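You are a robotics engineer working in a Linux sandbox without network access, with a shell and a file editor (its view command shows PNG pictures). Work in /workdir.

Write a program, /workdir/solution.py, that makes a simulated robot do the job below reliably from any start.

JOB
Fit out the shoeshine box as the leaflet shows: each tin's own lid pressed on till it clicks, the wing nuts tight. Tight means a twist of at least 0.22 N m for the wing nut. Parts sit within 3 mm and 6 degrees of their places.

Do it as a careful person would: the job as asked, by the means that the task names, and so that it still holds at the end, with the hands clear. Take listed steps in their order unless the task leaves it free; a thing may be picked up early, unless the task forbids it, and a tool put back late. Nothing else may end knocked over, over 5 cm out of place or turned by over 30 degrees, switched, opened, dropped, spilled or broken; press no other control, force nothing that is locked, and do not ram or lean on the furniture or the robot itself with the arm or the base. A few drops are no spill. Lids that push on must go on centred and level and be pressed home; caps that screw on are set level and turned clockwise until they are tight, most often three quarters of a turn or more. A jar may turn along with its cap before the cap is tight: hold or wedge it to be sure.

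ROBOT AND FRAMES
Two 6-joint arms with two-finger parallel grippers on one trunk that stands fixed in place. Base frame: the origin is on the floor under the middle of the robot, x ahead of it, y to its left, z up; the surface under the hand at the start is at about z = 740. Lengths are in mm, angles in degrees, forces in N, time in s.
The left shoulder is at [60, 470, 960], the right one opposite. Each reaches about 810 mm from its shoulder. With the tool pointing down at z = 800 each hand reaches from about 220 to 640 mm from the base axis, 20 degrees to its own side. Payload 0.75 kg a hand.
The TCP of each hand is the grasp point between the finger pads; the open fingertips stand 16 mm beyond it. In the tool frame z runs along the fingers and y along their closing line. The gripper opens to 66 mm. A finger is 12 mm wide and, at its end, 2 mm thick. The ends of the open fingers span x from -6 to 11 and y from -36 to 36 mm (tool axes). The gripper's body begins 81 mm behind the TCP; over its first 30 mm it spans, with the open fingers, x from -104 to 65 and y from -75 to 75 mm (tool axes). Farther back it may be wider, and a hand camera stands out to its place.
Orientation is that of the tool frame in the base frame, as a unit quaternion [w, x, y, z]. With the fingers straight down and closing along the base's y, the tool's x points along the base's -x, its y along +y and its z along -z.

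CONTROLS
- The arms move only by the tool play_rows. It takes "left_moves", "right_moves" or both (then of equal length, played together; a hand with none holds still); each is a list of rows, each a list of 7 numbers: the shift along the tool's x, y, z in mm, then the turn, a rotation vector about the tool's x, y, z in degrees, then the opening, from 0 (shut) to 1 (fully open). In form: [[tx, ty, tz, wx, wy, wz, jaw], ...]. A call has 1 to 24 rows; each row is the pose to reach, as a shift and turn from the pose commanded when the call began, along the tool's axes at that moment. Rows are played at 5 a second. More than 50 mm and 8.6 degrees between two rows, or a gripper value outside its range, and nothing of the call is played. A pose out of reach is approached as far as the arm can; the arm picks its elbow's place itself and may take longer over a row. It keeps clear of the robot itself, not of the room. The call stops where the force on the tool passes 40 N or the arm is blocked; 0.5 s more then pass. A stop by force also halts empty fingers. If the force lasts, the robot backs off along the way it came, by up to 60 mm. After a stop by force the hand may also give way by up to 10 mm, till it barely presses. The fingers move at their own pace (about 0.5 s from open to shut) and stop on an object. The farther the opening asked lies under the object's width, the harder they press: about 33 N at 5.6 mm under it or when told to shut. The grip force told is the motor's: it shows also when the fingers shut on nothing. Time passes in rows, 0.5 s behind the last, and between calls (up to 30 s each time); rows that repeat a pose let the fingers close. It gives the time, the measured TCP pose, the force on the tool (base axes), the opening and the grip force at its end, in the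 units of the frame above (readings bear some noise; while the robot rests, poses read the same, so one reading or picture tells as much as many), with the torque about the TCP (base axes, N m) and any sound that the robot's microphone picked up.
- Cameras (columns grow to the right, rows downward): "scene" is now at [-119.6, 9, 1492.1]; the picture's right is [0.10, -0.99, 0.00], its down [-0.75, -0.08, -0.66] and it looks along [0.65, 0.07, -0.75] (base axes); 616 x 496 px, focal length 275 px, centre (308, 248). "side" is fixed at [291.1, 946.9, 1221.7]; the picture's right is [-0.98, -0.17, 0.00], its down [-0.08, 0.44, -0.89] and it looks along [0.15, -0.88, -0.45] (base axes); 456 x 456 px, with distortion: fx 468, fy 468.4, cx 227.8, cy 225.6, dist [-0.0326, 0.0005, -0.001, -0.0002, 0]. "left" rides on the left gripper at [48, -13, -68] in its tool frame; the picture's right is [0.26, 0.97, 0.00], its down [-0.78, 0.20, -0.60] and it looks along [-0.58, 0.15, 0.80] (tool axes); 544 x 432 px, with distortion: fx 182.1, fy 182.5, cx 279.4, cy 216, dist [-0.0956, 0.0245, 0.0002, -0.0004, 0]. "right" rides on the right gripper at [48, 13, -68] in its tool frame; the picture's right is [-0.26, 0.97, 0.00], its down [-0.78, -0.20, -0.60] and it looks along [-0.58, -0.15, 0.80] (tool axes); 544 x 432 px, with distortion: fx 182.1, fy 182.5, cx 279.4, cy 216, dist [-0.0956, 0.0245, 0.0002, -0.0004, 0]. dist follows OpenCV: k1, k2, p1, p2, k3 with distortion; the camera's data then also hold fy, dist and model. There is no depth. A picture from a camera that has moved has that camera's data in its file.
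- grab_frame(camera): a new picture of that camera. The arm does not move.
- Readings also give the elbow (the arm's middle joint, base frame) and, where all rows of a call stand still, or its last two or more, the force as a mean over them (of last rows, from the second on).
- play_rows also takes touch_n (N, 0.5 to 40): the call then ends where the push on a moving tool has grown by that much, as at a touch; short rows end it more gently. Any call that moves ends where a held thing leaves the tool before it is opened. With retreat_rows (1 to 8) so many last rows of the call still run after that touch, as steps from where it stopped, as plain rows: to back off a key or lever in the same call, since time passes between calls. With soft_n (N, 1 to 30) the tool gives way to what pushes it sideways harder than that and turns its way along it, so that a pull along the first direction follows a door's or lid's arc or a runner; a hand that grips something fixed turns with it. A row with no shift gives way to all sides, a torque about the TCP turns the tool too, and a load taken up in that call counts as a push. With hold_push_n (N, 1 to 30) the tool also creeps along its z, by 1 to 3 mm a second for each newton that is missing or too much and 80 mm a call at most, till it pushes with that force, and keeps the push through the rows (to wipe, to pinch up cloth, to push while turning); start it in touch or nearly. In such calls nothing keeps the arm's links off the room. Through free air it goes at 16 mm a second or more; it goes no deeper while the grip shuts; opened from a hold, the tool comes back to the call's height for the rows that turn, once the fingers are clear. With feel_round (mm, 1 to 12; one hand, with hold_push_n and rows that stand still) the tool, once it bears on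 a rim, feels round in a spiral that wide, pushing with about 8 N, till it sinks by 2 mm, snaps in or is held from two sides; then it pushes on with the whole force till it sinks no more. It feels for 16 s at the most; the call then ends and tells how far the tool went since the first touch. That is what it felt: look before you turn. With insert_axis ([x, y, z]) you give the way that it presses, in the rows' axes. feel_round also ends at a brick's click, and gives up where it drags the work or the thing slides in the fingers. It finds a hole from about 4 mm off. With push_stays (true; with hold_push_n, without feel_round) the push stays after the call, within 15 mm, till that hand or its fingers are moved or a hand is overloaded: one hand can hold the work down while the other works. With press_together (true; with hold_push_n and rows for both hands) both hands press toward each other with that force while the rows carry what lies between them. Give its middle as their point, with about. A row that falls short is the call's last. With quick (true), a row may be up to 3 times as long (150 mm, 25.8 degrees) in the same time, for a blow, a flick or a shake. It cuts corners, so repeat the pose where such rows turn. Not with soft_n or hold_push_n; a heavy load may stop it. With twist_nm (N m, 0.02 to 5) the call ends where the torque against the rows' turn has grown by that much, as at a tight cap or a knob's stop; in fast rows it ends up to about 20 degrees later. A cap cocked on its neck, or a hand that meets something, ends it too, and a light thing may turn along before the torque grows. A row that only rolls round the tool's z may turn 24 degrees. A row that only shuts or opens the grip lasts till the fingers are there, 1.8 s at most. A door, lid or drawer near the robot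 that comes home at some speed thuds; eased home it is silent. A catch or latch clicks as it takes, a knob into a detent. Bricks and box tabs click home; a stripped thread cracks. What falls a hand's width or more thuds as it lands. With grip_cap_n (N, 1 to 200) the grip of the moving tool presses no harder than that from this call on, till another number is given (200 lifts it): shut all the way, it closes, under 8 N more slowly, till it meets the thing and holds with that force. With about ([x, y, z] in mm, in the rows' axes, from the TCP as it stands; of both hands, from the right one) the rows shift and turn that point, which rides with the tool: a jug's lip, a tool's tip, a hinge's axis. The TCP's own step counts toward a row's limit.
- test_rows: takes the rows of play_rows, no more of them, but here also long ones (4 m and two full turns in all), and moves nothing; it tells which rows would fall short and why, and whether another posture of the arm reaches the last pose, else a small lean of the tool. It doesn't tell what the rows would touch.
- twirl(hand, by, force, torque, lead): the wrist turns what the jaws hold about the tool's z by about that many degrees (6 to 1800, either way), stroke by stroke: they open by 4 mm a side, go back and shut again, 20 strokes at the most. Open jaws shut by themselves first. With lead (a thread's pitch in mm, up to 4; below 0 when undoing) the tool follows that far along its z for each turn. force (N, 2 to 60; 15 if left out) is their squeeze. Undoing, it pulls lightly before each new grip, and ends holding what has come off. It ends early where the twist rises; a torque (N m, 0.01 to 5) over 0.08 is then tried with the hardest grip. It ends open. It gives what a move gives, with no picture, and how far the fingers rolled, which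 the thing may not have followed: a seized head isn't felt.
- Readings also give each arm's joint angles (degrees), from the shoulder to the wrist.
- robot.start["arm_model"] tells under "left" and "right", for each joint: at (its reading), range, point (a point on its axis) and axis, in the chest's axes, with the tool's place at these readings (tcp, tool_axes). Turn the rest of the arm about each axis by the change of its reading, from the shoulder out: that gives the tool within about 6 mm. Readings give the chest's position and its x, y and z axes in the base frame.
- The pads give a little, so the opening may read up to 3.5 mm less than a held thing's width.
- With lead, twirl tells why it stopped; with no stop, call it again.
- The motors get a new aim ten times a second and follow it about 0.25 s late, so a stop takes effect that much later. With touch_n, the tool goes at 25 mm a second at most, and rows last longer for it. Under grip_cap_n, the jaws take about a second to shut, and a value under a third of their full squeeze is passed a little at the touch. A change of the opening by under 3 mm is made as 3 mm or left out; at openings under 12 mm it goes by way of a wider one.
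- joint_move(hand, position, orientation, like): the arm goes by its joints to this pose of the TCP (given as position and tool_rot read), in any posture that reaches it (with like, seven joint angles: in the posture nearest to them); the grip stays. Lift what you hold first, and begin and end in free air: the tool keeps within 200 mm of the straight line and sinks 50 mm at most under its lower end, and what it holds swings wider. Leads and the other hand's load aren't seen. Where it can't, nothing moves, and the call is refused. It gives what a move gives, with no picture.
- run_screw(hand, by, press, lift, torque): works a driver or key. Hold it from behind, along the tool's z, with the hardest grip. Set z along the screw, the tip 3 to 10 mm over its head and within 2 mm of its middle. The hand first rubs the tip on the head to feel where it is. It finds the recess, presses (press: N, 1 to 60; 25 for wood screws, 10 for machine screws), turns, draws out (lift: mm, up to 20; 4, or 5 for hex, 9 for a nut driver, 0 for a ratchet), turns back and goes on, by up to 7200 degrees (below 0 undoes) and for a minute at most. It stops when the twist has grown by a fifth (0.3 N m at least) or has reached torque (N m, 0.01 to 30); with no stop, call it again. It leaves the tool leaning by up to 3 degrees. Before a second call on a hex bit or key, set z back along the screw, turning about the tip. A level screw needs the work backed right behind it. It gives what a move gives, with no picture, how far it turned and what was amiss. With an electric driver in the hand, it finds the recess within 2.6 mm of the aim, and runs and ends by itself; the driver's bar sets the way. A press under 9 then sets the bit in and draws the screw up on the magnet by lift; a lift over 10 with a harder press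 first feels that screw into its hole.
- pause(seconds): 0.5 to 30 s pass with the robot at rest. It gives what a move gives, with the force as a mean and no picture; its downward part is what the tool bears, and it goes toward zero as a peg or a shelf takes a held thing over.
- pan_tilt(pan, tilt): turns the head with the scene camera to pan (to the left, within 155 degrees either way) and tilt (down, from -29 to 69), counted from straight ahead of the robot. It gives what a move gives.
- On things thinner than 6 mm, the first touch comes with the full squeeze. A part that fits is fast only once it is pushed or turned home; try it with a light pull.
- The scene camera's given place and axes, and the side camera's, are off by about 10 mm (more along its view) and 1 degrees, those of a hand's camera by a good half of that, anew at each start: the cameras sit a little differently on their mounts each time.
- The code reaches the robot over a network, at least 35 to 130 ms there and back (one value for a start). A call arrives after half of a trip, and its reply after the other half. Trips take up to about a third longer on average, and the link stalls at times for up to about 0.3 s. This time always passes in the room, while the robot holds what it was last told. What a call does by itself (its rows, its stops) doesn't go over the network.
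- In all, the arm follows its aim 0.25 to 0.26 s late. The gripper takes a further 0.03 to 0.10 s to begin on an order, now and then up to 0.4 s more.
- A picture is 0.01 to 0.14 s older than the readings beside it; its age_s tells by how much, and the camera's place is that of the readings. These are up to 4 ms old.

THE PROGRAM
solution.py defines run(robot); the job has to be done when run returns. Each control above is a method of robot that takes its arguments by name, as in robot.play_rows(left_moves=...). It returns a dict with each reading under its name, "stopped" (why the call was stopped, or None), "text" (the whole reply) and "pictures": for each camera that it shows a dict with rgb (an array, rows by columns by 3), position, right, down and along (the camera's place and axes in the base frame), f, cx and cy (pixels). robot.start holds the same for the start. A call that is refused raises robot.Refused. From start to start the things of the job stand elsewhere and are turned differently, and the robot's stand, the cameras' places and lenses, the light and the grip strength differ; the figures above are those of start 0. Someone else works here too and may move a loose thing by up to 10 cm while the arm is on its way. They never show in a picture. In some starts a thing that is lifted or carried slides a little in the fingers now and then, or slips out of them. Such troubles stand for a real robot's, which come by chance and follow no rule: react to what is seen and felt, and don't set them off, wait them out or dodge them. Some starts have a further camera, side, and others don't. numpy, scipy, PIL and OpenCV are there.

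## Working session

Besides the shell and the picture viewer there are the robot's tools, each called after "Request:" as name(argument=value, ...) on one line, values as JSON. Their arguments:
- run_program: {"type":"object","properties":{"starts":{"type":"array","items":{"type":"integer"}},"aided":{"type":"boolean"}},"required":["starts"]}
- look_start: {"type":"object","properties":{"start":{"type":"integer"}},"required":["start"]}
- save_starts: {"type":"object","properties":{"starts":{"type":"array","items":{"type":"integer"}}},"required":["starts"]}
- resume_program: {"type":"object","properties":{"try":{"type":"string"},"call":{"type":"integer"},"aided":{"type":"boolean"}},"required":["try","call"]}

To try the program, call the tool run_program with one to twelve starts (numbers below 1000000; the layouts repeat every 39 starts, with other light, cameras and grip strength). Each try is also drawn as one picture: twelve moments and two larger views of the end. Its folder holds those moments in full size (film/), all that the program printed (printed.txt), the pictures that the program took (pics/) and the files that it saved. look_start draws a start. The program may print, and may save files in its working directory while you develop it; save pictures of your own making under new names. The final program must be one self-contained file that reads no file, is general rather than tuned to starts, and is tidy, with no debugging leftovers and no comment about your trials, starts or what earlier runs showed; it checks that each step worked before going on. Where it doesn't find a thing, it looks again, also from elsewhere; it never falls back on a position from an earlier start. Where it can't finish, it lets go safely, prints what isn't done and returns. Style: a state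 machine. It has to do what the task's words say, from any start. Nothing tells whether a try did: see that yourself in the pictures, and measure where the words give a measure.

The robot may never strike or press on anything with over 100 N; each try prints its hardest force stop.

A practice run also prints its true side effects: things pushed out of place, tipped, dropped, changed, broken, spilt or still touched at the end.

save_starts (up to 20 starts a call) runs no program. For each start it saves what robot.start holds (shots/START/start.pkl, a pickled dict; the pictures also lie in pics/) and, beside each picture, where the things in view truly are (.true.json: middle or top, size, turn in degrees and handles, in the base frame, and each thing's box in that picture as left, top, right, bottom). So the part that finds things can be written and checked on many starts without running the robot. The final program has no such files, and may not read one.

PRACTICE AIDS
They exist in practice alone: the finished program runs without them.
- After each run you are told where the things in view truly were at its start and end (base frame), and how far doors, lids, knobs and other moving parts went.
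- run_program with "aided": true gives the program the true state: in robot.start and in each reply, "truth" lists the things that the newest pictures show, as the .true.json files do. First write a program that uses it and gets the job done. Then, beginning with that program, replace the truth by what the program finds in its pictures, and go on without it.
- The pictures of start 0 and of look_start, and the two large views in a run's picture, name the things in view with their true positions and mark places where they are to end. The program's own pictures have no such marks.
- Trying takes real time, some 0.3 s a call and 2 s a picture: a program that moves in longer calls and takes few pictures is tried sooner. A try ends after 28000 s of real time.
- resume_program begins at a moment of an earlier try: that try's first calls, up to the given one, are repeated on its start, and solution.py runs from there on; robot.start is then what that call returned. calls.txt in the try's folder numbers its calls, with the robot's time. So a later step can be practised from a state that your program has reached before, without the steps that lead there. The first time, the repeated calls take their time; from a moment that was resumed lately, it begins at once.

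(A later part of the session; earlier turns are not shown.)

```bash
cd /workdir && cat src/g_find.py src/h_layout.py
```

```text
# ---------------------------------------------------------------- keeping track of the things

SURVEY = (((310, 420, 1000), -5, 5, 0), ((470, 370, 1000), -10, 30, 0),
          ((420, 170, 1000), -40, 25, 35), ((330, 90, 960), -55, 12, -15))
LANDMARKS = ("box", "bar", "leaflet")
RACK_SLOTS = [flat(0, y, 6) for y in (42, 0, -42)]
LEAST_VOTE = {"leaflet": 0.0, "long": 0.0, "short": 0.0, "bottle": 0.1, "tin": 0.08, "lid": 0.08}
LEAST_SCORE = {"nut": 0.42, "lid": 0.48}


def vantages(arm, variety=0.0):
    """Poses from which a hand sees its half of the table."""
    s = -SIDE[arm.hand]
    return [pose(vec(x, s * y, z) + variety * RANDOM.uniform(-40, 40, 3) * vec(1, 1.5, 0.5),
                 leaning(s * heading + variety * RANDOM.uniform(-20, 20), lean) @ rz(-s * roll))
            for (x, y, z), heading, lean, roll in SURVEY]


class Finder:
    """Looks for things by their colours, and makes sure of them by their edges."""

    def __init__(self, cell):
        self.cell, self.table, self.ghosts = cell, cell.add("table", "table"), []

    def room_for(self, thing, near=None):
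        """A test of where a thing may stand: on the table, in no other thing, and close to near if given."""
        others = [t for t in self.cell.things if t.known and t not in (thing, self.table) and not t.parent
                  and {t.kind, thing.kind} != {"pad", "rest"}]
        margin = 0.4 * skin_of(thing.kind, thing.colour).width

        def allowed(spots):
            on = at(inv(self.table.T if self.table.known else flat(580, 0, TABLE_Z)), spots)
            free = (abs(on[:, 1]) < TABLE_HALF[1] - 15) & (on[:, 0] > 5 - TABLE_HALF[0]) & (on[:, 0] < 190)
            for other in others:
                on = at(inv(other.T), spots)[:, :2]
                if other.kind in ROUND_KINDS:
                    free &= np.linalg.norm(on, axis=1) > other.shape.high[0] + margin
                else:
                    free &= ((on < other.shape.low[:2] - margin) | (on > other.shape.high[:2] + margin)).any(1)
            for ghost in self.ghosts if thing.kind == "nut" else ():
                free &= np.linalg.norm(spots[:, :2] - ghost[:2], axis=1) > 15
            return free if near is None else free & (np.linalg.norm(spots[:, :2] - near[:2], axis=1) < 170)
        return allowed

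    def edge_score(self, thing, T, views, deviations):
        """How well a thing at about T would lie on the edges in some views. Nothing is taken in."""
        thing.put(None, T, *deviations)
        fits = [fit for fit in (self.cell.measure(view, thing, take=False) for view in views) if fit]
        thing.local = None
        amounts = [min(fit.amount, 80) for fit in fits]
        return (sum(fit.score * amount for fit, amount in zip(fits, amounts)) + 0.55 * 20) / (sum(amounts) + 20)

    def candidates(self, thing, sights, near):
        """Poses where a thing may be, with their votes."""
        skin, rack = skin_of(thing.kind, thing.colour), self.cell.first("rack")
        if thing.kind in DIVIDERS:
            dividers = [t for t in self.cell.things if t.kind in DIVIDERS and t.known]
            slots = [rack.T @ slot for slot in RACK_SLOTS if rack.known]
            slots = [T for T in slots if all(norm((T - t.T)[:3, 3]) > 20 for t in dividers)]
            return [(poll(sights, skin, np.r_[T[:3, 3], yaw_of(T)][None])[0], T) for T in slots]
        found = seek(sights, skin, self.room_for(thing, near), [TABLE_Z + 5 * (thing.kind == "pad")])
        return [(vote, T @ flat(0, 0, 0, yaw)) for vote, T in found for yaw in (0, 180)[:1 + (thing.kind == "box")]]

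    def find(self, things, sights, near=None):
        """Look for things that may be taken for one another, and share the places out among them."""
        views, places, rated = [sight.view for sight in sights], [], {}
        for looks, thing in {(t.kind, t.colour): t for t in things}.items():
            doubt = self.doubt(thing, len(views) == 1 and thing.kind in LANDMARKS)
            for vote, T in self.candidates(thing, sights, near):
                score = self.edge_score(thing, T, views, doubt)
                if vote > LEAST_VOTE.get(thing.kind, 0.15) and score > LEAST_SCORE.get(thing.kind, 0.52):
                    places += [T] * all(norm((T - place)[:2, 3]) > 30 for place in places)
                    key = looks, int(np.argmin([norm((T - place)[:2, 3]) for place in places]))
                    rated[key] = max(rated.get(key, (0,)), (vote + 2 * score, T, doubt), key=lambda entry: entry[0])
        table = [[rated.get(((t.kind, t.colour), k), (0,)) for k in range(len(places))] for t in things]
        merits = np.array([[max(0, entry[0] - 1.0) for entry in row] for row in table])
        pairs = [pair for pair in zip(*linear_sum_assignment(merits, maximize=True)) if merits[pair]]
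        for row, column in pairs:
            thing, (_, T, doubt) = things[row], table[row][column]
            thing.put(None, T, *doubt)
            for view in sorted(views, key=lambda view: norm((view.frame().T - T)[:3, 3])):
                self.cell.measure(view, thing)
            for sight in sights:
                sight.cover(thing.shape, inv(sight.eye) @ thing.T, 2.5)

    @staticmethod
    def doubt(thing, wide=False):
        """How far a thing may be from where its colours put it."""
        if thing.kind == "pad":
            return 6, 6, 5, 14, 5, 4
        shift, yaw = (20, 3) if wide else (3, 15) if thing.kind == "nut" else (3, 2)
        return shift, shift, FLAT, FLAT, FLAT, FLAT if thing.kind in ROUND_KINDS else yaw

    def sights(self, views):
        sights = [Sight(view, self.cell.screens(view)) for view in views]
        return [sight for sight in sights if sight.usable]

    def find_all(self, things, views, near=None):
        """Look for those things that are not known, in this order; tins and lids are told apart together."""
        sights = self.sights(views) if not all(thing.known for thing in things) else []
        for thing in things if sights else []:
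            kinds = ("tin", "lid") if thing.kind in ("tin", "lid") else (thing.kind,)
            for _ in range(2):
                if not thing.known:
                    self.find([t for t in things if t.kind in kinds and not t.known], sights, near)

    def find_landmarks(self, view):
        """Find the large things and the table, and with them the head camera's place, till they all agree."""
        landmarks = [self.cell.first(kind) for kind in LANDMARKS]
        for least in (0.9, 0.9, 0.87, 0.84, 0.8, 0.7, 0):
            self.cell.head.forget()
            for thing in landmarks + [self.table]:
                thing.local = None
            self.find_all(landmarks[:2], [view])
            doubt = (14, 35, FLAT, FLAT, FLAT, 1)
            places = [flat(x, 0, TABLE_Z) for x in range(550, 720, 20)]
            self.table.put(None, max(places, key=lambda T: self.edge_score(self.table, T, [view], doubt)), *doubt)
            self.cell.measure(view, self.table)
            self.find_all(landmarks, [view])
            fits = [(t.known and self.cell.measure(view, t, take=False), t.kind) for t in landmarks + [self.table]]
            if min(fit.score / USUAL_SCORE.get(kind, 0.75) if fit else 0 for fit, kind in fits) >= least:
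                return

    def calibrate(self, view):
        """Learn an arm's errors and its camera's place from the fingers and the large things in its picture."""
        self.cell.measure_fingers(view)
        things = [t for t in map(self.cell.first, ("box", "bar", "table", "leaflet")) if t.known]
        for _ in range(2):
            things = [t for t in things if (fit := self.cell.measure(view, t)) and not fit.good]

    def forget(self, thing):
        """Give up a loose thing's place. A nut is small, and a spot may have been taken for it."""
        if not thing.parent:
            self.ghosts += [thing.T[:3, 3]] * (thing.kind == "nut")
            thing.local = None

    def confirm(self, thing, view):
        """Make sure of a loose thing that did not show well: look for it round its last place."""
        last, thing.local = thing.T, None
        self.find_all([thing], [view], last[:3, 3])
        self.ghosts += [last[:3, 3]] * (thing.kind == "nut" and not thing.known)
        return thing.known

    def refresh(self):
        """Look over the table from the head, and find anew whatever is no longer where it was."""
        view, box = self.cell.picture(), self.cell.first("box")
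        loose = [t for t in self.cell.things if t.known and not t.parent and t.kind in GRASPS]
        sight = Sight(view, self.cell.screens(view, loose))
        fit = self.cell.measure(view, box, False, box.doubts) if box.known else None
        if fit and fit.good and norm(unstep(inv(box.T) @ view.frame().T @ fit.T) * vec(1, 1, 0, 0, 0, 3)) > 5:
            self.cell.measure(view, box, doubts=box.doubts[1:])
        elif not (fit and fit.good):
            box.local = None
        for thing in loose:
            place = np.r_[thing.T[:3, 3], yaw_of(thing.T)][None]
            vote, share = sight.agreement(skin_of(thing.kind, thing.colour), place, 80)
            if share[0] > 0.4 and vote[0] < 0:
                fit = self.cell.measure(view, thing, take=False)
                if fit and not fit.good:
                    thing.local = None
        self.find_all([t for t in self.cell.things if t.local is None], [view])


# ---------------------------------------------------------------- where the box and the parts are to go

FIXED_KINDS = ("table", "leaflet", "rack", "rest")
BOX_HALF = vec(153, 86)
STUD_HOLD, STUD_GRASP = vec(2.4, 0, 11), Grasp(None, 5.8, 0)
NUT_REACH, HAUL_REACH, RELAY_COST = 562.0, 735.0, 5.0
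Landing = collections.namedtuple("Landing", "cost T blockers")
Haul = collections.namedtuple("Haul", "near far pull goal")


def reach(arm, point):
    return norm((point - SHOULDER[arm.hand])[:2])


def footprint(thing):
    """Points on a thing's edges, as far as they are low enough to be in the box's way."""
    points = at(thing.T, thing.shape.probes)
    return points[points[:, 2] < TABLE_Z + STUD_Z]


def box_gap(T, points, end_margin=0.0):
    """How far points are from the box standing at T, seen from above."""
    over = abs(at(inv(T), points)[:, :2]) - BOX_HALF - vec(end_margin, 0)
    return float(np.linalg.norm(np.maximum(over, 0), axis=1).min())


def between(A, B, pace):
    """Poses after A up to B, about pace mm or a quarter as many degrees apart."""
    way, twist = B[:3, 3] - A[:3, 3], rotvec(A[:3, :3].T @ B[:3, :3])
    count = math.ceil(max(norm(way), 4 * norm(twist)) / pace + 1e-6)
    return [pose(A[:3, 3] + way * k / count, A[:3, :3] @ turn(twist * k / count)) for k in range(1, count + 1)]


class Layout:
    """Decides where the box is to stand, how it gets there, and by which hands and stops a part goes."""

    def __init__(self, cell, planner):
        self.cell, self.planner, self.arms = cell, planner, list(cell.arms.values())
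        self.box, self.bar = cell.first("box"), cell.first("bar")

    def standing(self):
        """What stands or lies on the table beside the box."""
        return [t for t in self.cell.things if t.known and not t.parent and t.kind not in ("table", "box")]

    def stud_ends(self, T):
        """For each arm the x, in the frame of the box at T, of the stud on its side."""
        return {arm: -SIDE[arm.hand] * STUD_X * np.sign(T[1, 0]) for arm in self.arms}

    def landings(self):
        """Poses for the box in which both hands reach into it and work its nuts from above, the best first."""
        across = 90 if abs(wrap(yaw_of(self.box.T) - 90)) < 55 else -90
        places = [flat(x, y, TABLE_Z, across + swing) for x in range(420, 520, 10) for y in range(-60, 90, 10)
                  for swing in range(-20, 26, 5)]
        shorts = [t for t in self.standing() if t.kind == "short"]
        prints, found = {thing: footprint(thing) for thing in self.standing()}, []
        for T in [self.box.T] + places:
            reaches = [reach(arm, at(T, (x, 0, 0))) for arm, x in self.stud_ends(T).items()]
            if max(reaches) > NUT_REACH + 6 * (T is self.box.T):
                continue
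            cost = sum((max(0.0, r - 510) / 30) ** 2 for r in reaches) + (wrap(yaw_of(T) - 90, 180) / 15) ** 2
            cost += ((T[1, 3] - 5) / 50) ** 2 + (max(0.0, T[0, 3] - 440) / (25 if across > 0 else 45)) ** 2
            if len(shorts) == 2:
                arm = min(self.arms, key=lambda arm: reach(arm, shorts[0].T[:3, 3]))
                wrist = at(T, (-CROSS_X * np.sign(self.stud_ends(T)[arm]), 150 * np.sign(T[1, 0]), 0))
                cost += min(14.0, (max(0.0, reach(arm, wrist) - 545) / 16) ** 2)
            blockers = []
            for thing, points in prints.items():
                gap = box_gap(T, points, 8 * (thing.kind in ROUND_KINDS))
                if thing.kind in FIXED_KINDS or thing.kind in DIVIDERS:
                    cost += 99 * (gap < 10) + (thing.kind == "long") * (max(0.0, 90 - gap) / 14) ** 2
                elif thing is self.bar:
                    blockers += [thing] * (gap < 12 or box_gap(T, at(thing.T, corners((-25, 25), (-27, 27), [0]))) < 31)
                elif gap < 24:
                    blockers.append(thing)
            cost += 3.0 * (T is not self.box.T) + sum({"bar": 5.0, "pad": 8.0}.get(t.kind, 1.5) for t in blockers)
            if cost < 60:
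                found.append(Landing(cost, T, blockers))
        return sorted(found, key=lambda landing: landing.cost)

    @staticmethod
    def stud_tool(arm, T, x, lean):
        """The tool's pose when it pinches the stud at x of the box at T, pointing away from its shoulder."""
        away = T[:3, :3].T @ (at(T, (x, 0, 0)) - SHOULDER[arm.hand])
        return T @ pose((x, 0, 135), leaning(math.degrees(math.atan2(away[1], away[0])), lean)) @ pose(-STUD_HOLD)

    def stud_path(self, arm, x, poses, leans):
        """Readings that keep a hand on a stud through these poses of the box; None if it can't."""
        path = [arm.joints(self.stud_tool(arm, T, x, lean)) for T, lean in zip(poses, leans)]
        return None if any(q is None for q in path) else path

    def stud_leans(self, arm, x, poses, firsts=range(0, 65, 5)):
        """How a hand on a stud is to lean through these poses of the box, as steadily as it can."""
        best, least = None, math.inf
        for first, last in itertools.product(firsts, range(0, 65, 5)):
            cost, leans = ((first - last) / 8) ** 2 + (first / 30) ** 2, np.linspace(first, last, len(poses))
            above = [raised(poses[0], 40)] if len(firsts) > 1 else [poses[0]]
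            path = cost < least and self.stud_path(arm, x, above + poses, np.r_[first, leans])
            if path and cost + max(map(strain, path)) < least:
                best, least = leans, cost + max(map(strain, path))
        if best is None:
            raise Trouble(f"the {arm.hand} hand can't follow the box")
        return best

    def touched(self, poses, margin):
        """The things that the box would come too near in these poses."""
        return [t for t in self.standing() if any(gap_between(self.box.shape, T, t.shape, t.T, margin) < margin for T in poses)]

    def haul(self, goal):
        """The box's way to goal. If its far stud is out of reach, its near end is lifted and drawn in first."""
        start, ends = self.box.T, self.stud_ends(goal)
        near, far = sorted(self.arms, key=lambda arm: at(start, (ends[arm], 0, 0))[0])
        inward = start[:3, 0] * np.sign(ends[near])
        draw = next(d for d in range(0, 400, 10) if reach(far, at(start, (ends[far], 0, 0)) + inward * d) < HAUL_REACH
                    or at(start, (ends[near], 0, 0))[0] + inward[0] * d < 250)
        pull, heel = [start], pose((BOX_HALF[0] * np.sign(ends[far]), 0, 0))
        for tilt in (5, 8, 11, 14) if draw else ():
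            tipped = start @ heel @ pose(R=ry(tilt * np.sign(ends[far]))) @ inv(heel)
            pull = [start] + between(start, tipped, 8) + between(tipped, shifted(tipped, inward * draw), 12)
            if not self.touched(pull[len(pull) // 3:], 7):
                break
        return Haul((near, ends[near]), (far, ends[far]), pull, goal)

    def carry(self, start, goal):
        """The box's poses from start to goal, lifted no higher than it takes to clear what is in between."""
        for lift in (10, 32, 55, 85, 115):
            up = flat(*start[:2, 3], max(TABLE_Z + lift, start[2, 3]), yaw_of(start))
            across = between(up, raised(goal, lift), 12)
            if not self.touched(across, 9):
                break
        down = between(across[-1], raised(goal, 8), 10) + between(raised(goal, 8), goal, 3)
        return between(start, up, 6) + across + down

    def spots(self, thing, keep_out):
        """Free places (x, y, z, yaw) on the table with their costs, outside the box's poses keep_out."""
        length, width = thing.shape.high[:2]
        radius = width if thing.kind in ("bar", "pad") else length
        yaws = range(0, 180, 10) if radius < length else [0]
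        spots = np.array(list(itertools.product(range(260, 720, 15), range(-570, 571, 15), [TABLE_Z], yaws)))
        along = np.linspace(radius - length, length - radius, 1 + int((length - radius) / 15))[:, None, None]
        points = spots[:, :3] + along * np.column_stack([np.cos(np.radians(spots[:, 3])), np.sin(np.radians(spots[:, 3])), 0 * spots[:, 3]])
        gaps = np.where((abs(at(inv(self.cell.first("table").T), points)[..., :2]) < TABLE_HALF - radius - 8).all(2), 60.0, 0)
        for shape, T in [(t.shape, t.T) for t in self.standing() if t is not thing] + [(self.box.shape, T) for T in keep_out]:
            over = abs(at(inv(T), points) - shape.middle)[..., :2] - (shape.high - shape.middle)[:2]
            gaps = np.minimum(gaps, np.linalg.norm(np.maximum(over, 0), axis=2) - radius - 14 * (shape is self.box.shape))
        free = gaps.min(0) > 16
        return spots[free], ((60 - gaps.min(0)[free]) / 25) ** 2

    @staticmethod
    def few(spots, costs, count):
        """Goals at the cheapest few of some places, well apart."""
        chosen = []
        for spot in spots[np.argsort(costs)[:2000]]:
            if len(chosen) < count and all(norm(spot - other) > 40 for other in chosen):
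                chosen.append(spot)
        return [Goal(None, flat(*spot)) for spot in chosen]

    @staticmethod
    def stretch(arm, spots, origin=None):
        """The cost of places far out in an arm's reach, or too near for a hand that leans to reach origin."""
        far = np.linalg.norm(spots[:, :2] - SHOULDER[arm.hand][:2], axis=1)
        least = 300 if origin is None or reach(arm, origin) < 650 else reach(arm, origin) - 110
        return (np.maximum(far - 540, 0) / 50) ** 2 + (np.maximum(least - far, 0) / 30) ** 2

    def direct(self, thing, goal, bound=25.0):
        plans = [self.planner.choose(arm, thing, goal, bound) for arm in self.arms]
        return min(filter(None, plans), key=lambda plan: plan.cost, default=None)

    def aside(self, thing, keep_out, shunned=None):
        """A plan to set a thing down where it is out of the box's way, and well away from shunned; or None."""
        spots, costs = self.spots(thing, keep_out)
        costs = costs + np.linalg.norm(spots[:, :3] - thing.T[:3, 3], axis=1) / 120
        if shunned:
            costs += np.maximum(220 - np.linalg.norm(spots[:, :3] - shunned.T[:3, 3], axis=1), 0) / 25
        plans = []
        for arm in self.arms:
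            if self.planner.choose(arm, thing):
                for goal in self.few(spots, costs + self.stretch(arm, spots, thing.T[:3, 3]), 6):
                    plans.append(self.planner.choose(arm, thing, goal))
                    if plans[-1] and plans[-1].cost < 4:
                        break
        return min(filter(None, plans), key=lambda plan: plan.cost, default=None)

    def make_way(self, thing, goal):
        """For a thing that no hand gets to its goal: the neighbour, or else the thing, to move first, with its plan."""
        others = [t for t in self.standing() if t is not thing and t.kind in GRASPS and t.kind not in DIVIDERS]
        for other in sorted(others, key=lambda t: gap_between(t.shape, t.T, thing.shape, thing.T, 300))[:4]:
            with other.imagined(None, None):
                helps = self.route(thing, goal)
            if helps and (plan := self.aside(other, [self.box.T], thing)):
                return other, plan
        return thing, None if thing.kind in DIVIDERS else self.aside(thing, [self.box.T], thing)

    def way_in(self, thing):
        """The shift by which a thing that lies too far out is best drawn toward the nearer shoulder."""
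        arm = min(self.arms, key=lambda arm: reach(arm, thing.T[:3, 3]))
        inward = unit((SHOULDER[arm.hand] - thing.T[:3, 3]) * vec(1, 1, 0))
        others = [t for t in self.standing() + [self.box] if t is not thing and t.known]

        def gain(way):
            gap = min(gap_between(thing.shape, shifted(thing.T, way * share), t.shape, t.T, 25) for t in others for share in (0.5, 1))
            return way @ inward + 4 * gap
        return max((rz(swing) @ inward * length for swing in range(-60, 61, 20) for length in (40, 60, 80)), key=gain)

    def put_away(self, arm, thing, grasp, origin):
        """A plan to get rid of the held thing: back where it came from, or onto a free spot. None if there is none."""
        goals = [origin]
        if thing.kind not in DIVIDERS:
            spots, costs = self.spots(thing, [self.box.T] * self.box.known)
            costs += np.linalg.norm(spots[:, :2] - origin.T[:2, 3], axis=1) / 120
            goals = self.few(spots, costs + self.stretch(arm, spots), 12) + goals
        held = Grasp(inv(thing.local), grasp.width, 0)
        return next((Plan(place.cost, arm, grasp, None, place, goal) for goal in goals
                     if (place := self.planner.placing(arm, thing, held, goal))), None)

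    def stops(self, thing, giver, taker):
        """Places where one hand may leave a thing for another, or for itself to take it anew."""
        if thing.kind == "short":
            taken = [t.T for t in self.cell.things if t.kind == "short" and t.parent is self.box]
            slots = [Goal(self.box, flat(x, 0, DECK_Z, 90)) for x in (-CROSS_X, CROSS_X)]
            return [slot for slot in slots if all(norm((slot.T - T)[:3, 3]) > 30 for T in taken)]
        if thing.kind in ("long", "bar"):
            return []
        spots, costs = self.spots(thing, [self.box.T])
        if self.bar.known and (thing.kind == "nut" or not self.bar.parent and thing.kind in ("tin", "lid", "bottle")):
            on_bar = at(self.bar.T, [(x, 0, BAR_HEIGHT) for x in (-100, -70, -20, 0, 20, 70, 100)])
            spots, costs = np.vstack([spots, np.pad(on_bar, ((0, 0), (0, 1)))]), np.r_[costs, np.ones(len(on_bar))]
        return self.few(spots, costs + self.stretch(giver, spots, thing.T[:3, 3]) + self.stretch(taker, spots), 5)

    def route(self, thing, goal):
        """The plan for a thing's next leg: straight to its goal, or to a stop if that makes both ends much easier."""
        best = self.direct(thing, goal)
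        least = best.cost if best else 40.0
        if least < RELAY_COST + (10 if thing.kind == "short" else 1):
            return best
        picks = {arm: self.planner.choose(arm, thing) for arm in self.arms}
        places = {arm: min((grasp.cost + stance.cost for grasp in goal.grasps or GRASPS[thing.kind]
                            if (stance := self.planner.placing(arm, thing, grasp, goal, least - RELAY_COST - grasp.cost))),
                           default=math.inf) for arm in self.arms}
        pairs = [(picks[giver].cost + places[taker] + RELAY_COST, giver, taker)
                 for giver in self.arms for taker in self.arms if picks[giver]]
        for floor, giver, taker in sorted(pairs, key=lambda pair: pair[0]):
            for stop in self.stops(thing, giver, taker) if floor < least - 1 else ():
                first = floor < least - 2 and self.planner.choose(giver, thing, stop, least - RELAY_COST - places[taker])
                if first:
                    with thing.imagined(None, stop.T @ first.place.twin):
                        second = self.planner.choose(taker, thing, goal, least - RELAY_COST - first.cost)
                    if second:
                        best, least = first, first.cost + second.cost + RELAY_COST
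        return best
```

```bash
cd /workdir && cat src/d_shapes.py src/z_dev.py exp/dbg.py exp/full.py
```

```text
# ---------------------------------------------------------------- the things and the gripper (mm)

TABLE_Z, TABLE_HALF = 740.0, vec(360, 625)
DECK_Z, POCKET_Z, WALL_Z, GABLE_Z, STUD_Z = 12.0, 5.0, 43.7, 121.7, 149.6
STUD_X, ROW_Y, POCKET_X, CROSS_X, DAUBER_X = 148.0, 39.0, 95.0, 47.0, 21.0
PEG_LENGTH, BAR_HEIGHT = 12.0, 16.0
DIVIDERS = ("long", "short")
ROUND_KINDS = ("tin", "lid", "bottle", "dauber")


def box_shape():
    """Origin under its middle, x along it, the tins' row and the label toward -y."""
    s = Shape()
    x_out, x_in, y_out, y_in, y_top, y_foot = 153.0, 143.15, 85.8, 76.1, 25.7, 75.8
    s.outline([(-x_out, -y_out, 0), (x_out, -y_out, 0), (x_out, y_out, 0), (-x_out, y_out, 0)])
    s.outline([(-x_in, -y_in, DECK_Z), (x_in, -y_in, DECK_Z), (x_in, y_in, DECK_Z), (-x_in, y_in, DECK_Z)])
    s.solid(corners((-x_in, x_in), (-y_in, y_in), (0, POCKET_Z - 0.5)))
    for a in (-1, 1):
        s.solid(corners((-x_out, x_out), (a * y_out, a * y_in), (0, WALL_Z)))
        s.line((-x_out, a * y_out, WALL_Z), (x_out, a * y_out, WALL_Z))
        s.line((-x_in, a * y_in, WALL_Z), (x_in, a * y_in, WALL_Z))
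        faces = (a * x_out, a * x_in)
        s.solid(np.vstack([corners(faces, (-y_foot, y_foot), (0, WALL_Z)), corners(faces, (-y_top, y_top), [GABLE_Z])]))
        s.outline(corners(faces, (-y_top, y_top), [GABLE_Z])[[0, 1, 3, 2]])
        s.cone(2.9, GABLE_Z, 2.9, STUD_Z, (a * STUD_X, 0))
        s.ring(2.9, STUD_Z, (a * STUD_X, 0))
        s.well(19.9, DECK_Z, POCKET_Z, (a * POCKET_X, ROW_Y))
        s.well(6.0, DECK_Z, POCKET_Z, (a * DAUBER_X, ROW_Y))
        for b in (-1, 1):
            s.line((a * x_out, b * y_out, 0), (a * x_out, b * y_out, WALL_Z))
            s.line((a * x_in, b * y_in, DECK_Z), (a * x_in, b * y_in, WALL_Z))
            s.line((a * x_out, b * y_out, WALL_Z), (a * x_out, b * y_foot, WALL_Z))
            s.block((a * x_in, a * (x_in - 9)), (b * 2.5, b * 8.5), (DECK_Z, WALL_Z), foot=0)
            for x in faces:
                s.line((x, b * y_foot, WALL_Z), (x, b * y_top, GABLE_Z))
            for c in (-1, 1):
                s.block(a * CROSS_X + c * vec(2.5, 8.5), (b * y_in, b * (y_in - 6)), (DECK_Z, WALL_Z), foot=0)
    for x in (-POCKET_X, 0, POCKET_X):
        s.well(28.3, DECK_Z, POCKET_Z, (x, -ROW_Y))
    return s.done()


def divider_shape(half, notches, notches_up):
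    s = Shape()
    whole, notched = (0, 36) if notches_up else (36, 0)
    cuts = [-half] + [x + side for x in notches for side in (-2.5, 2.5)] + [half]
    s.solid(corners((-half, half), (-2, 2), (whole, 18)))
    for xs in zip(cuts[::2], cuts[1::2]):
        s.solid(corners(xs, (-2, 2), (18, notched)))
    for y in (-2.05, 2.05):
        s.line((-half, y, whole), (half, y, whole))
        for a, b in zip(cuts[::2], cuts[1::2]):
            s.line((a + 2, y, notched), (b - 2, y, notched))
        for x in (-half, half):
            s.line((x, y, 0), (x, y, 36))
        for x in cuts[1:-1]:
            s.line((x, y, 18), (x, y, 18 + (notched - 18) * 0.85), spacing=5)
        for x in notches:
            s.line((x - 2.5, y, 18), (x + 2.5, y, 18))
    for x in (-half, half):
        s.line((x, -2, 36), (x, 2, 36), 2)
    return s.done()


def tin_shape():
    s = Shape()
    s.cone(27.65, 0, 27.65, 13.6)
    s.cone(26.8, 13.6, 26.8, 21.2)
    for radius, z, weight in ((27.2, 0, 1), (27.65, 13.6, 0.5), (26.8, 21.2, 0.8)):
        s.ring(radius, z, weight=weight)
    s.well(26.0, 22, 19, weight=0.8)
    return s.done()


def lid_shape():
    s = Shape()
    s.cone(28.7, 0, 28.7, 9.2)
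    s.cone(28.7, 9.2, 27.6, 10.2, weight=0)
    for radius, z, weight in ((29.1, 0, 1), (28.7, 9.2, 0.5), (27.6, 10.2, 0.5)):
        s.ring(radius, z, weight=weight)
    s.ring(24.8, 10.4, weight=2, drawn=True)
    return s.done()


def bottle_shape():
    s = Shape()
    s.cone(19.3, 0, 19.3, 56)
    s.cone(19.3, 56, 13, 64.7, weight=0)
    s.cone(13.55, 64.7, 13.55, 85)
    s.cone(13.55, 85, 12.1, 88, weight=0)
    for z in (0, 10.3, 15.2, 45.7, 50.6):
        s.ring(19.3 if z else 19, z, weight=0.4)
    s.ring(13.55, 64.7)
    s.ring(12.1, 88)
    return s.done()


def dauber_shape():
    s = Shape()
    s.cone(5.3, 0, 5.7, 57.8)
    s.cone(10.6, 57.8, 10.6, 68)
    s.cone(10.55, 68, 12.35, 84)
    for radius, z, weight in ((5.4, 0, 1), (10.6, 57.8, 0.5), (10.55, 68, 1), (12.35, 84, 1)):
        s.ring(radius, z, weight=weight)
    return s.done()


def nut_shape():
    s = Shape()
    s.cone(8.8, 0, 7.15, 11)
    s.ring(8.8, 0)
    s.ring(7.15, 11)
    s.ring(3.2, 11, weight=2)
    wing = [(8.4, 0.6), (14.2, 6.0), (18.0, 15.0), (15.1, 19.4), (9.6, 19.0), (6.5, 11.0)]
    for a in (-1, 1):
        s.solid([(a * x, y, z) for x, z in wing for y in (-1.56, 1.56)])
        for y in (-1.56, 1.56):
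            for (x0, z0), (x1, z1) in zip(wing, wing[1:]):
                s.line((a * x0, y, z0), (a * x1, y, z1), spacing=3)
    return s.done(5)


def plank_shape(half_length, half_width, height, holes):
    s = Shape()
    s.block((-half_length, half_length), (-half_width, half_width), (0, height))
    for x, radius in holes:
        s.ring(radius, height, (x, 0), 2)
    return s.done()


def rounded(half_length, half_width, radius, z):
    rim = circle(radius, z, count=16) @ rz(11.25).T
    return rim + np.sign(rim) * vec(half_length - radius, half_width - radius, 0)


def pad_shape():
    """Origin at the height of its pegs' ends."""
    s = Shape()
    s.solid(np.vstack([rounded(75, 28, 13, PEG_LENGTH), rounded(75, 28, 13, 21)]))
    s.solid(np.vstack([rounded(74, 27.3, 12, 21), rounded(74, 27.3, 12, 24.5)]))
    s.outline(rounded(75, 28, 13, PEG_LENGTH))
    s.outline(rounded(74, 27.3, 12, 24.5))
    for x in (-45, 45):
        s.cone(3.5, 0, 3.5, PEG_LENGTH, (x, 0))
    return s.done()


def rack_shape():
    s = Shape()
    s.block((-75, 75), (-61.7, 61.7), (0, 6), sides=0)
    for xs in ((-60, -40), (40, 60)):
        for ys in ((-61.7, -45), (-39, -3), (3, 39), (45, 61.7)):
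            s.block(xs, ys, (6, 18), foot=0.5)
    return s.done()


def table_shape():
    """The edges of its top, and the room beside and behind it, which the arms keep out of."""
    s = Shape()
    top = corners((-TABLE_HALF[0], TABLE_HALF[0]), (-TABLE_HALF[1], TABLE_HALF[1]), [0])
    s.outline(top[[0, 1, 3, 2]], spacing=30)
    s.line(top[0] - 30 * EZ, top[1] - 30 * EZ, spacing=30)
    s.solid(np.vstack([top - 25 * EZ, top - 30 * EZ]))
    for side in (-1, 1):
        s.solid(corners((-600, 500), side * (TABLE_HALF[1] + vec(70, 200)), (0, 700)))
    s.solid(corners((TABLE_HALF[0], 500), (-700, 700), (0, 700)))
    return s.done(400)


def leaflet_shape():
    """Origin under the middle of its lower edge; it leans back along x."""
    s = Shape()
    sheet = at(pose((0, 0, 4), ry(30)), corners((0, 3), (-210, 210), (0, 297)))
    s.solid(sheet)
    s.outline(sheet[[0, 1, 3, 2]], spacing=20)
    return s.done(20)


def finger_edges(opening):
    """The fingers' edges and screw holes in the tool frame, to find the hand camera's place on its mount."""
    s = Shape()
    for side in (-1, 1):
        def on(x, z, out=0.0):
            return vec(x, side * (opening / 2 + 0.1 * (16 - z) + out), z)
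        for a, b in ((on(-2.5, 16.1), on(7.4, 16.1)), (on(-2.5, 16.1), on(-26.2, -49.6)),
                     (on(1.26, -1.45), on(-18.25, -55.5)), (on(1.26, -1.45), on(9.5, -43.1)),
                     (on(-18.25, -55.5), on(10.4, -55.6)), (on(7.4, 16.1, 2.0), on(16.8, -31.6, 18.5))):
            s.line(a, b, spacing=4)
        s.line(on(7.4, 16.1), on(18.4, -39.3), 0.5, 4)
        for x in (-12.8, -0.8, 11.2):
            for c, d, _ in circle(1.0, 0, count=8):
                s.rows.append(np.r_[on(x + c, -61.9) + EZ * d, -0.4 * d, 0, 0.4 * c, 1, 0])
        s.solid([on(-2.3, 16.1, 0.1), on(7.2, 16.1, 0.1), on(7.2, 16.1, 0.5), on(18.1, -39.3, 0.1),
                 on(16.3, -31.6, 17.5), on(15.4, -39.3, 0.1)])
        for profile, inner in ((((18.4, -39.6), (26.4, -47.6), (26.4, -54.6), (20.4, -59.6), (16.4, -51.6)), 0.2),
                               (((19.4, -57.6), (19.4, -81.6), (-16.6, -81.6), (-16.6, -57.6)), 1.5)):
            s.solid([on(x, z, out) for x, z in profile for out in (inner, 21)])
    return s.done()


@functools.lru_cache(maxsize=None)
def fingers_shape(opening):
    s = Shape()
    for side in (-1, 1):
        def level(xs, inner, outer, *zs):
            return corners(xs, side * (opening / 2 + vec(inner, outer)), zs)
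        waist = level((-21.3, 17.8), 5.2, 24.8, -36)
        s.solid(np.vstack([level((-2.5, 7.4), 0, 2, 16), waist]))
        s.solid(np.vstack([waist, level((-26.5, 26.5), 6, 25.5, -48, -56), level((-19, 21), 7, 25, -80)]))
    return s.done(6)


def hand_shape():
    """The gripper without its fingers: rail, cameras and wrist."""
    s = Shape()
    s.solid(corners((-35, 27), (-75, 75), (-108, -79)))
    s.solid(corners((-104, -30), (-25, 25), (-130, -81)))
    s.solid(corners((33, 64), (-25, 25), (-88, -59)))
    s.solid(np.vstack([circle(48, -100, count=8), circle(48, -235, count=8)]))
    return s.done(14)


def trunk_shape():
    s = Shape()
    s.solid(corners((-200, 176), (-602, 602), (700, 833)))
    return s.done(60)


def link_shape(length, radius):
    s = Shape()
    s.solid(np.vstack([circle(radius, -radius, count=8), circle(radius, length + radius / 2, count=8)]))
    return s.done(25)


HAND_SHAPE, FOREARM_SHAPE, UPPER_ARM_SHAPE = hand_shape(), link_shape(FOREARM, 40), link_shape(UPPER_ARM, 50)
DECK_SHAPE = plank_shape(143, 76, DECK_Z - 0.5, [])
TRUNK_SHAPE = trunk_shape()
SHAPES = {
    "table": table_shape(),
    "leaflet": leaflet_shape(),
    "box": box_shape(),
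    "long": divider_shape(141, (-CROSS_X, CROSS_X), True),
    "short": divider_shape(75, (0,), False),
    "tin": tin_shape(),
    "lid": lid_shape(),
    "bottle": bottle_shape(),
    "dauber": dauber_shape(),
    "bar": plank_shape(166, 27, BAR_HEIGHT, ((-STUD_X, 3.5), (-45, 4), (45, 4), (STUD_X, 3.5))),
    "nut": nut_shape(),
    "pad": pad_shape(),
    "rack": rack_shape(),
    "rest": plank_shape(140.5, 36.4, 20, ()),
}


# ================================================================ DEV ONLY
import pickle, time, traceback, os, glob, sys
LOG = []
np.set_printoptions(precision=2, suppress=True, linewidth=200)
def _strip(o):
    o = dict(o)
    if 'pictures' in o: o['pictures'] = {k: {a: b for a, b in v.items() if a != 'rgb'} for k, v in o['pictures'].items() if k != 'side'}
    return o
class Rec:
    def __init__(s, r):
        s._r = r; s.start = dict(r.start); s.Refused = r.Refused; LOG.append(('start', {}, _strip(r.start))); s.seen = {}; s.last_truth = []; s.clock = 0; s.note(r.start)
    def note(s, o):
        if o.get('truth'): s.last_truth = o['truth']
        if 'clock' in o: s.clock = o['clock']
    def __getattr__(s, n):
        f = getattr(s._r, n)
        def g(**k):
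            o = f(**k); LOG.append((n, k, _strip(o))); s.note(o)
            extra = [l for l in o['text'].split('\n') if l and not l.startswith(('clock', 'left_', 'right_', 'chest', 'head pan', 'left joints allow', 'right joints allow', 'taken', 'stops so far'))]
            if o.get('stopped') or extra: say('   !!', n, o.get('stopped'), extra)
            return o
        return g
BASE = [0]
TRACE = []
def note(*a):
    if not TRACE: TRACE.append(open('trace.txt', 'w'))
    _print(*a, file=TRACE[0], flush=True)
_print = print
def print(*a, **k):
    _print('[%d]' % (BASE[0] + len(LOG) - 1), *a, **k); note('>>>', *a)
def say(*a): note('[%d]' % (BASE[0] + len(LOG) - 1), *a)
class _P(pickle.Pickler):
    def persistent_id(s, o):
        if o is Stance or o is Plan or o is Haul or o is Landing: return 'class ' + o.__name__
        if isinstance(o, State): return 'state ' + o.name
        if isinstance(o, Rec): return 'robot'
        if isinstance(o, type) and globals().get(o.__name__) is o and o.__module__ == __name__: return 'class ' + o.__name__
        if isinstance(o, Shape):
            for k, v in SHAPES.items():
                if v is o: return 'shape ' + k
class _U(pickle.Unpickler):
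    def persistent_load(s, i):
        return s.robot if i == 'robot' else State[i[6:]] if i.startswith('state') else globals()[i[6:]] if i.startswith('class') else SHAPES[i[6:]]
def keep(state, label=''):
    n = BASE[0] + len(LOG) - 1
    with open('ck_%04d.pkl' % n, 'wb') as f: _P(f).dump(state)
    if label: say('checkpoint', label)
def restore(robot, tryname, n):
    BASE[0] = n
    u = _U(open('/workdir/runs/%s/ck_%04d.pkl' % (tryname, n), 'rb')); u.robot = robot
    return u.load()
def run(robot):
    t = time.time(); c = time.process_time()
    try: main(Rec(robot))
    except BaseException: traceback.print_exc(file=sys.stdout)
    finally:
        print('calls', len(LOG), 'real %.0f cpu %.0f' % (time.time() - t, time.process_time() - c))
        pickle.dump(LOG, open('log.pkl', 'wb')); pickle.dump((BASE[0], ITEMS), open('items.pkl', 'wb'))
def kind_of(n):
    for w in ('box', 'long', 'short', 'lid', 'tin', 'bottle', 'dauber', 'bar', 'pad', 'nut'):
        if w in n: return w
def tpose(t): return flat(t['centre'][0], t['centre'][1], t['foot_top_z'][0], t['yaw'])
ITEMS = []
_measure = Cell.measure
def _logged(self, view, thing, *a, **k):
    fr = thing.frame().seen_from(view.frame())
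    item = dict(call=view.call, name=thing.name, kind=thing.kind, T0=fr.T, spread=self.filter.spread(fr), cam=view.frame().T, held=isinstance(thing.parent, Arm),
                arm=view.arm and (view.arm.width, inv(view.frame().T) @ view.arm.T), others=[(t.kind, inv(view.frame().T) @ t.T) for t in self.things if t.known and t is not thing])
    f = _measure(self, view, thing, *a, **k)
    item.update(T=f and f.T, score=f and f.score); ITEMS.append(item)
    return f
Cell.measure = _logged
_picture = Cell.picture
def _numbered(self, *a, **k):
    v = _picture(self, *a, **k); v.call = BASE[0] + len(LOG) - 1; return v
Cell.picture = _numbered
def fs(f): return '-' if f is None else '%.2f/%.0f%s'%(f.score,f.amount,'W' if f.doubt[0]>1 else '')
def f1(v): return '('+' '.join('%.1f'%x for x in v)+')'
JOB=[None]
def true_of(job,thing):
    """truth of the thing: relative to box when in it"""
    R=job.cell.robot; c=at(thing.T,thing.shape.middle)
    ts=[t for t in R.last_truth if kind_of(t['name'])==thing.kind and (thing.colour is None or thing.colour in t['name'])]
    if not ts: return ''
    t=min(ts,key=lambda t:norm(vec(*t['centre'])-c)); b=[t for t in R.last_truth if 'box' in t['name']]
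    if b and thing.parent is not None: return 'true in box %s tilt %s'%(f1(at(inv(tpose(b[0])),vec(*t['centre'][:2],t['foot_top_z'][0]))),t['tilt'])
    return 'true %s yaw %s tilt %s'%(t['centre'],t['yaw'],t['tilt'])
_advance=Job.advance
def _adv(self):
    JOB[0]=self; s=self.state; t=time.process_time()
    if s.name in('PLAN','INSERT','CHECK','MOVE_BOX','RECOVER'): keep(self)
    n=BASE[0]+len(LOG)-1; r=_advance(self); x=''
    if s.name=='PLAN' and r.name=='APPROACH':
        p=self.leg; x='%s at %s -> %s %s cost %.1f lean %.0f drop %s'%(self.thing.name,f1(self.thing.T[:3,3]),'box' if p.goal.parent else f1(p.goal.T[:3,3]),p.arm.hand,p.cost,180-tilt_of(p.grasp.tool),p.place.drop)
    if r.name=='MOVE_BOX': x='%s %.0f -> %s %.0f pull %d'%(f1(self.box.T[:2,3]),yaw_of(self.box.T),f1(self.haul.goal[:2,3]),yaw_of(self.haul.goal),len(self.haul.pull))
    if s.name=='MOVE_BOX' and self.box.known: x='%s %.1f %s'%(f1(self.box.T[:2,3]),yaw_of(self.box.T),true_of(self,self.box))
    if s.name in('SURVEY','LOOK_OVER','SEARCH'): x='missing %s'%[t.name for t in self.things if not t.known]*any(not t.known for t in self.things)
    if s.name in('INSERT','SET_DOWN','PRESS','SCREW','NUDGE') and self.thing.known: x='%s %s'%(f1(self.misfit(self.task)) if self.task.thing else f1(self.thing.T[:3,3]),true_of(self,self.thing))
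    note('== [%d-%d] t%.0f cpu%.0f %s -> %s %s'%(n,BASE[0]+len(LOG)-1,self.cell.robot.clock,time.process_time()-t,s.name,r.name,x))
    return r
Job.advance=_adv
_m2=Cell.measure
FITS=[]
def _m3(self,view,thing,*a,**k):
    f=_m2(self,view,thing,*a,**k); FITS.append((thing,f)); return f
Cell.measure=_m3
_look=Cell.look
def _lk(self,arm,*things):
    del FITS[:]; before=things[-1].local; r=_look(self,arm,*things); th=things[-1]; j=JOB[0]; x=''
    if j and th.parent and j.leg and th is j.thing and j.leg.goal.parent:
        o=inv(j.leg.goal.T)@th.T
        if norm(o[:2,3])<20: x='seat %s tilt %.1f'%(f1(o[:3,3]),tilt_of(o))
    say('  look',' '.join(t.kind+' '+fs(f) for t,f in FITS),'d',f1(unstep(inv(before)@th.local)),x,'w%.1f'%arm.width if arm else '')
    return r
Cell.look=_lk
_ver=Hands.verify
def _vf(self,arm,th,b):
    del FITS[:]; r=_ver(self,arm,th,b); say('  verify',th.kind,[fs(f) for t,f in FITS],'d',f1(unstep(inv(b)@th.local))); return r
Hands.verify=_vf
_find_all=Finder.find_all
def _fa(self,things,views,near=None):
    miss=[t for t in things if not t.known]; _find_all(self,things,views,near)
    if miss and JOB[0] and JOB[0].state.name!='SURVEY': say('  refind',[(t.name,t.known and f1(t.T[:2,3])) for t in miss])
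Finder.find_all=_fa
_tighten=Hands.tighten
def _tg(self,arm,idle):
    t0,q0=arm.twist,arm.q[5]; r=_tighten(arm,idle); say('  tighten idle %.2f from %.2f to %.2f in %.0f deg'%(idle,t0,arm.twist,arm.q[5]-q0),r); return r
Hands.tighten=_tg
def upgrade(job):
    job.finder.ghosts=getattr(job.finder,'ghosts',[])
    job.cell.sounds=getattr(job.cell,'sounds',[])
    for t in job.tasks:
        for k,v in dict(seat=t.goal.local,nudges=0,presses=0,first_sound=0).items():
            if not hasattr(t,k): setattr(t,k,v)
    return job
def main(robot): Job(robot).run()
```

```bash
cd /workdir && ls runs | tail -30 | tr '\n' ' '; grep -h '!!' runs/03[0-9]*/trace.txt | sed 's/^\[[0-9]*\] *//' | sed 's/[0-9.-]\+/N/g' | cut -c1-220 | sort | uniq -c | sort -rn | head -30; grep -n 'left the\|slip\|leaves' runs/0[23]*/trace.txt | cut -c1-250 | head -20
```

```text
026_start99 027_start36 028_start29 028_start36 028_start40 028_start45 029_start36 030_start36 031_start36 032_start29 032_start36 032_start40 032_start45 033_start29 033_start36 033_start40 033_start45 034_start45 035_start117 035_start118 035_start119 035_start120 035_start121 035_start122 035_start123 035_start124 035_start125 035_start126 035_start127 035_start128      30 !! play_rows None ['heard: snap']
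     16 !! play_rows None ['the left tool went since the first touch: [N, N, N]']
      6 !! play_rows stopped in row N (left hand): the torque grew by the amount asked; the commanded pose is now the measured one ['stopped in row N (left hand): the torque grew by the amount asked; the commanded pose is now th
      6 !! play_rows None ['the right tool went since the first touch: [N, N, N]']
      5 !! play_rows stopped in row N (left hand): the held thing left the tool; the commanded pose is now the measured one ['stopped in row N (left hand): the held thing left the tool; the commanded pose is now the measured one
      4 !! play_rows stopped in row N (right hand): the torque grew by the amount asked; the commanded pose is now the measured one ['stopped in row N (right hand): the torque grew by the amount asked; the commanded pose is now 
      4 !! play_rows stopped in row N (left hand): the force on the tool passed its limit at N N (the readings are from after the stop); the commanded pose is now the measured one ['stopped in row N (left hand): the force on the
      3 !! play_rows stopped in row N (left hand): it sank and bears again, or is held from two sides; the commanded pose is now the measured one ['the left tool went since the first touch: [N, N, N]', 'stopped in row N (left ha
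      2 !! play_rows stopped in row N (right hand): the held thing left the tool; the commanded pose is now the measured one ['stopped in row N (right hand): the held thing left the tool; the commanded pose is now the measured o
      2 !! play_rows stopped in row N (right hand): the force on the tool passed its limit at N N (the readings are from after the stop); the commanded pose is now the measured one ['stopped in row N (right hand): the force on t
      1 !! play_rows stopped in row N (right hand): it sank and bears again, or is held from two sides; the commanded pose is now the measured one ['the right tool went since the first touch: [N, N, N]', 'stopped in row N (right
      1 !! play_rows None ['the right upper arm leant on something, up to N N']
      1 !! play_rows None ['heard: thud']
runs/033_start29/trace.txt:306:[700]    !! play_rows stopped in row 1 (left hand): the held thing left the tool; the commanded pose is now the measured one ['stopped in row 1 (left hand): the held thing left the tool; the commanded pose is now the me
runs/033_start29/trace.txt:353:[853]    !! play_rows stopped in row 1 (right hand): the held thing left the tool; the commanded pose is now the measured one ['stopped in row 1 (right hand): the held thing left the tool; the commanded pose is now the 
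runs/033_start40/trace.txt:296:[664]    !! play_rows stopped in row 1 (left hand): the held thing left the tool; the commanded pose is now the measured one ['stopped in row 1 (left hand): the held thing left the tool; the commanded pose is now the me
runs/035_start120/trace.txt:299:[646]    !! play_rows stopped in row 8 (right hand): the held thing left the tool; the commanded pose is now the measured one ['stopped in row 8 (right hand): the held thing left the tool; the commanded pose is now the
runs/035_start121/trace.txt:182:[367]    !! play_rows stopped in row 5 (left hand): the held thing left the tool; the commanded pose is now the measured one ['stopped in row 5 (left hand): the held thing left the tool; the commanded pose is now the m
runs/035_start121/trace.txt:236:[463]    !! play_rows stopped in row 5 (left hand): the held thing left the tool; the commanded pose is now the measured one ['stopped in row 5 (left hand): the held thing left the tool; the commanded pose is now the m
runs/035_start126/trace.txt:119:[239]    !! play_rows stopped in row 6 (left hand): the held thing left the tool; the commanded pose is now the measured one ['stopped in row 6 (left hand): the held thing left the tool; the commanded pose is now the m
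```

```bash
cd /workdir && cat tr.sh; ./tr.sh 035_start121 345 375 | cut -c1-200; echo ...; ./tr.sh 035_start121 440 470 | cut -c1-200; cat tmp/cl.py
```

```text
#!/bin/sh
# tr.sh RUN from to : trace lines
awk -F'[][]' -v a=$2 -v b=$3 '{split($2,n,"-"); if (n[1]+0>=a && n[1]+0<=b) print}' /workdir/runs/$1*/trace.txt | grep -v "^>>>.*not done" | cut -c1-${4:-175}
[347]   look box 0.79/260 d (0.3 -0.4 0.0 -0.0 0.0 0.1)  w0.0
[351]    !! play_rows None ['heard: snap']
[354]   look box 0.77/292 d (0.1 -0.0 -0.0 0.0 -0.0 -0.0)  w0.0
[354]   verify lid ['0.77/292', '0.77/80', '0.80/81W'] d (-0.2 0.2 -0.3 -0.0 -0.0 -0.0)
== [354-354] t601 cpu0 CHECK -> LOOK_OVER 
== [354-357] t609 cpu0 LOOK_OVER -> PLAN 
== [357-357] t609 cpu6 PLAN -> APPROACH red-capped bottle at (609.5 223.6 740.0) -> (575.0 375.0 740.0) left cost 0.6 lean 15 drop 0
[359]   look box - bottle 0.70/67 d (-0.2 -0.0 0.0 0.0 -0.0 0.0)  w47.2
== [357-359] t620 cpu0 APPROACH -> PICK 
[361]   look bottle 0.77/70 d (-0.0 0.0 0.0 0.0 -0.0 0.0)  w47.2
[366]   look bottle 0.68/66 d (0.5 0.1 -0.6 -0.3 0.7 0.0)  w24.8
== [359-366] t627 cpu0 PICK -> SET_DOWN 
[367]    !! play_rows stopped in row 5 (left hand): the held thing left the tool; the commanded pose is now the measured one ['stopped in row 5 (left hand): the held thing lef
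== [366-367] t629 cpu0 SET_DOWN -> RECOVER (574.9 374.2 771.2) true in box (-325.9 259.5 -6.0) tilt 90
== [367-369] t632 cpu0 RECOVER -> LOOK_OVER 
[371]   refind [('red-capped bottle', False)]
== [369-371] t636 cpu1 LOOK_OVER -> PLAN missing ['red-capped bottle']
== [371-371] t636 cpu2 PLAN -> APPROACH brown lid at (726.1 215.7 740.0) -> box left cost 10.1 lean 40 drop 14
[373]   look lid 0.77/94 d (0.3 -0.1 -0.0 0.0 -0.0 -0.0)  w66.1
== [371-373] t644 cpu0 APPROACH -> PICK 
[375]   look lid 0.74/93 d (0.0 -0.2 -0.0 0.0 -0.0 -0.0)  w66.1
== [373-383] t654 cpu0 PICK -> INSERT 
...
[440]   look box 0.77/280 d (0.0 -0.2 -0.0 0.0 -0.0 -0.2)  w60.9
[440]   verify lid ['0.77/280', '0.80/99', '0.80/99W'] d (0.7 1.8 0.2 -0.0 -0.1 0.0)
== [440-440] t731 cpu0 CHECK -> PRESS 
[442]   look box 0.82/217 d (0.3 -0.2 0.0 -0.0 -0.0 -0.1)  w0.0
[446]    !! play_rows None ['heard: snap']
[449]   look box 0.81/238 d (0.3 0.0 0.0 0.0 0.0 0.0)  w0.0
[449]   verify lid ['0.81/238', '0.72/97', '0.74/95W'] d (0.1 1.3 -0.2 -0.1 0.1 0.0)
== [440-449] t743 cpu1 PRESS -> CHECK (1.3 -0.2 0.1) true in box (94.8 -38.0 19.0) tilt 0
== [449-449] t743 cpu0 CHECK -> LOOK_OVER 
[452]   refind [('red-capped bottle', False)]
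== [449-452] t751 cpu1 LOOK_OVER -> PLAN missing ['red-capped bottle']
== [452-452] t751 cpu0 PLAN -> APPROACH blue-capped bottle at (616.6 157.6 740.0) -> box left cost 1.3 lean 25 drop 0
[454]   look box 0.89/13 bottle 0.83/73 d (-0.3 -0.1 0.0 0.0 0.0 -0.0)  w47.6
== [452-454] t757 cpu0 APPROACH -> PICK 
[456]   look bottle 0.78/76 d (-0.0 -0.1 0.0 0.0 0.0 -0.0)  w47.6
[462]   look bottle 0.80/71 d (-0.4 0.8 0.6 -0.3 -0.0 -0.0)  w25.5
== [454-462] t764 cpu0 PICK -> INSERT 
[463]    !! play_rows stopped in row 5 (left hand): the held thing left the tool; the commanded pose is now the measured one ['stopped in row 5 (left hand): the held thing lef
== [462-463] t766 cpu0 INSERT -> RECOVER (608.7 160.3 824.3) true in box (-157.0 215.5 -6.0) tilt 90
== [463-465] t769 cpu0 RECOVER -> LOOK_OVER 
[467]   refind [('blue-capped bottle', False), ('red-capped bottle', False)]
== [465-467] t774 cpu1 LOOK_OVER -> PLAN missing ['blue-capped bottle', 'red-capped bottle']
== [467-467] t774 cpu0 PLAN -> SEARCH 
== [467-486] t805 cpu10 SEARCH -> RECOVER missing ['blue-capped bottle', 'red-capped bottle']
from dev import *
L=load(sys.argv[1]); base=int(sys.argv[4]) if len(sys.argv)>4 else 0
for i in range(int(sys.argv[2]),int(sys.argv[3])+1):
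    n,k,o=L[i-base]
    hs=[h for h in('left','right') if h+'_moves' in k]
    if not hs: print(i,n,k); continue
    for h in hs:
        r=np.array(k[h+'_moves']); print(i,h[0],len(r),r[-1],'pos',np.array(o[h+'_position']),'F',np.array(o[h+'_wrist_force']),'w',o[h+'_gripper_width'],'t%.1f'%o['clock'],{a:b for a,b in k.items() if 'moves' not in a and a!='insert_axis'} or '',(o['stopped'] or '')[:40],o.get('heard',''))
```

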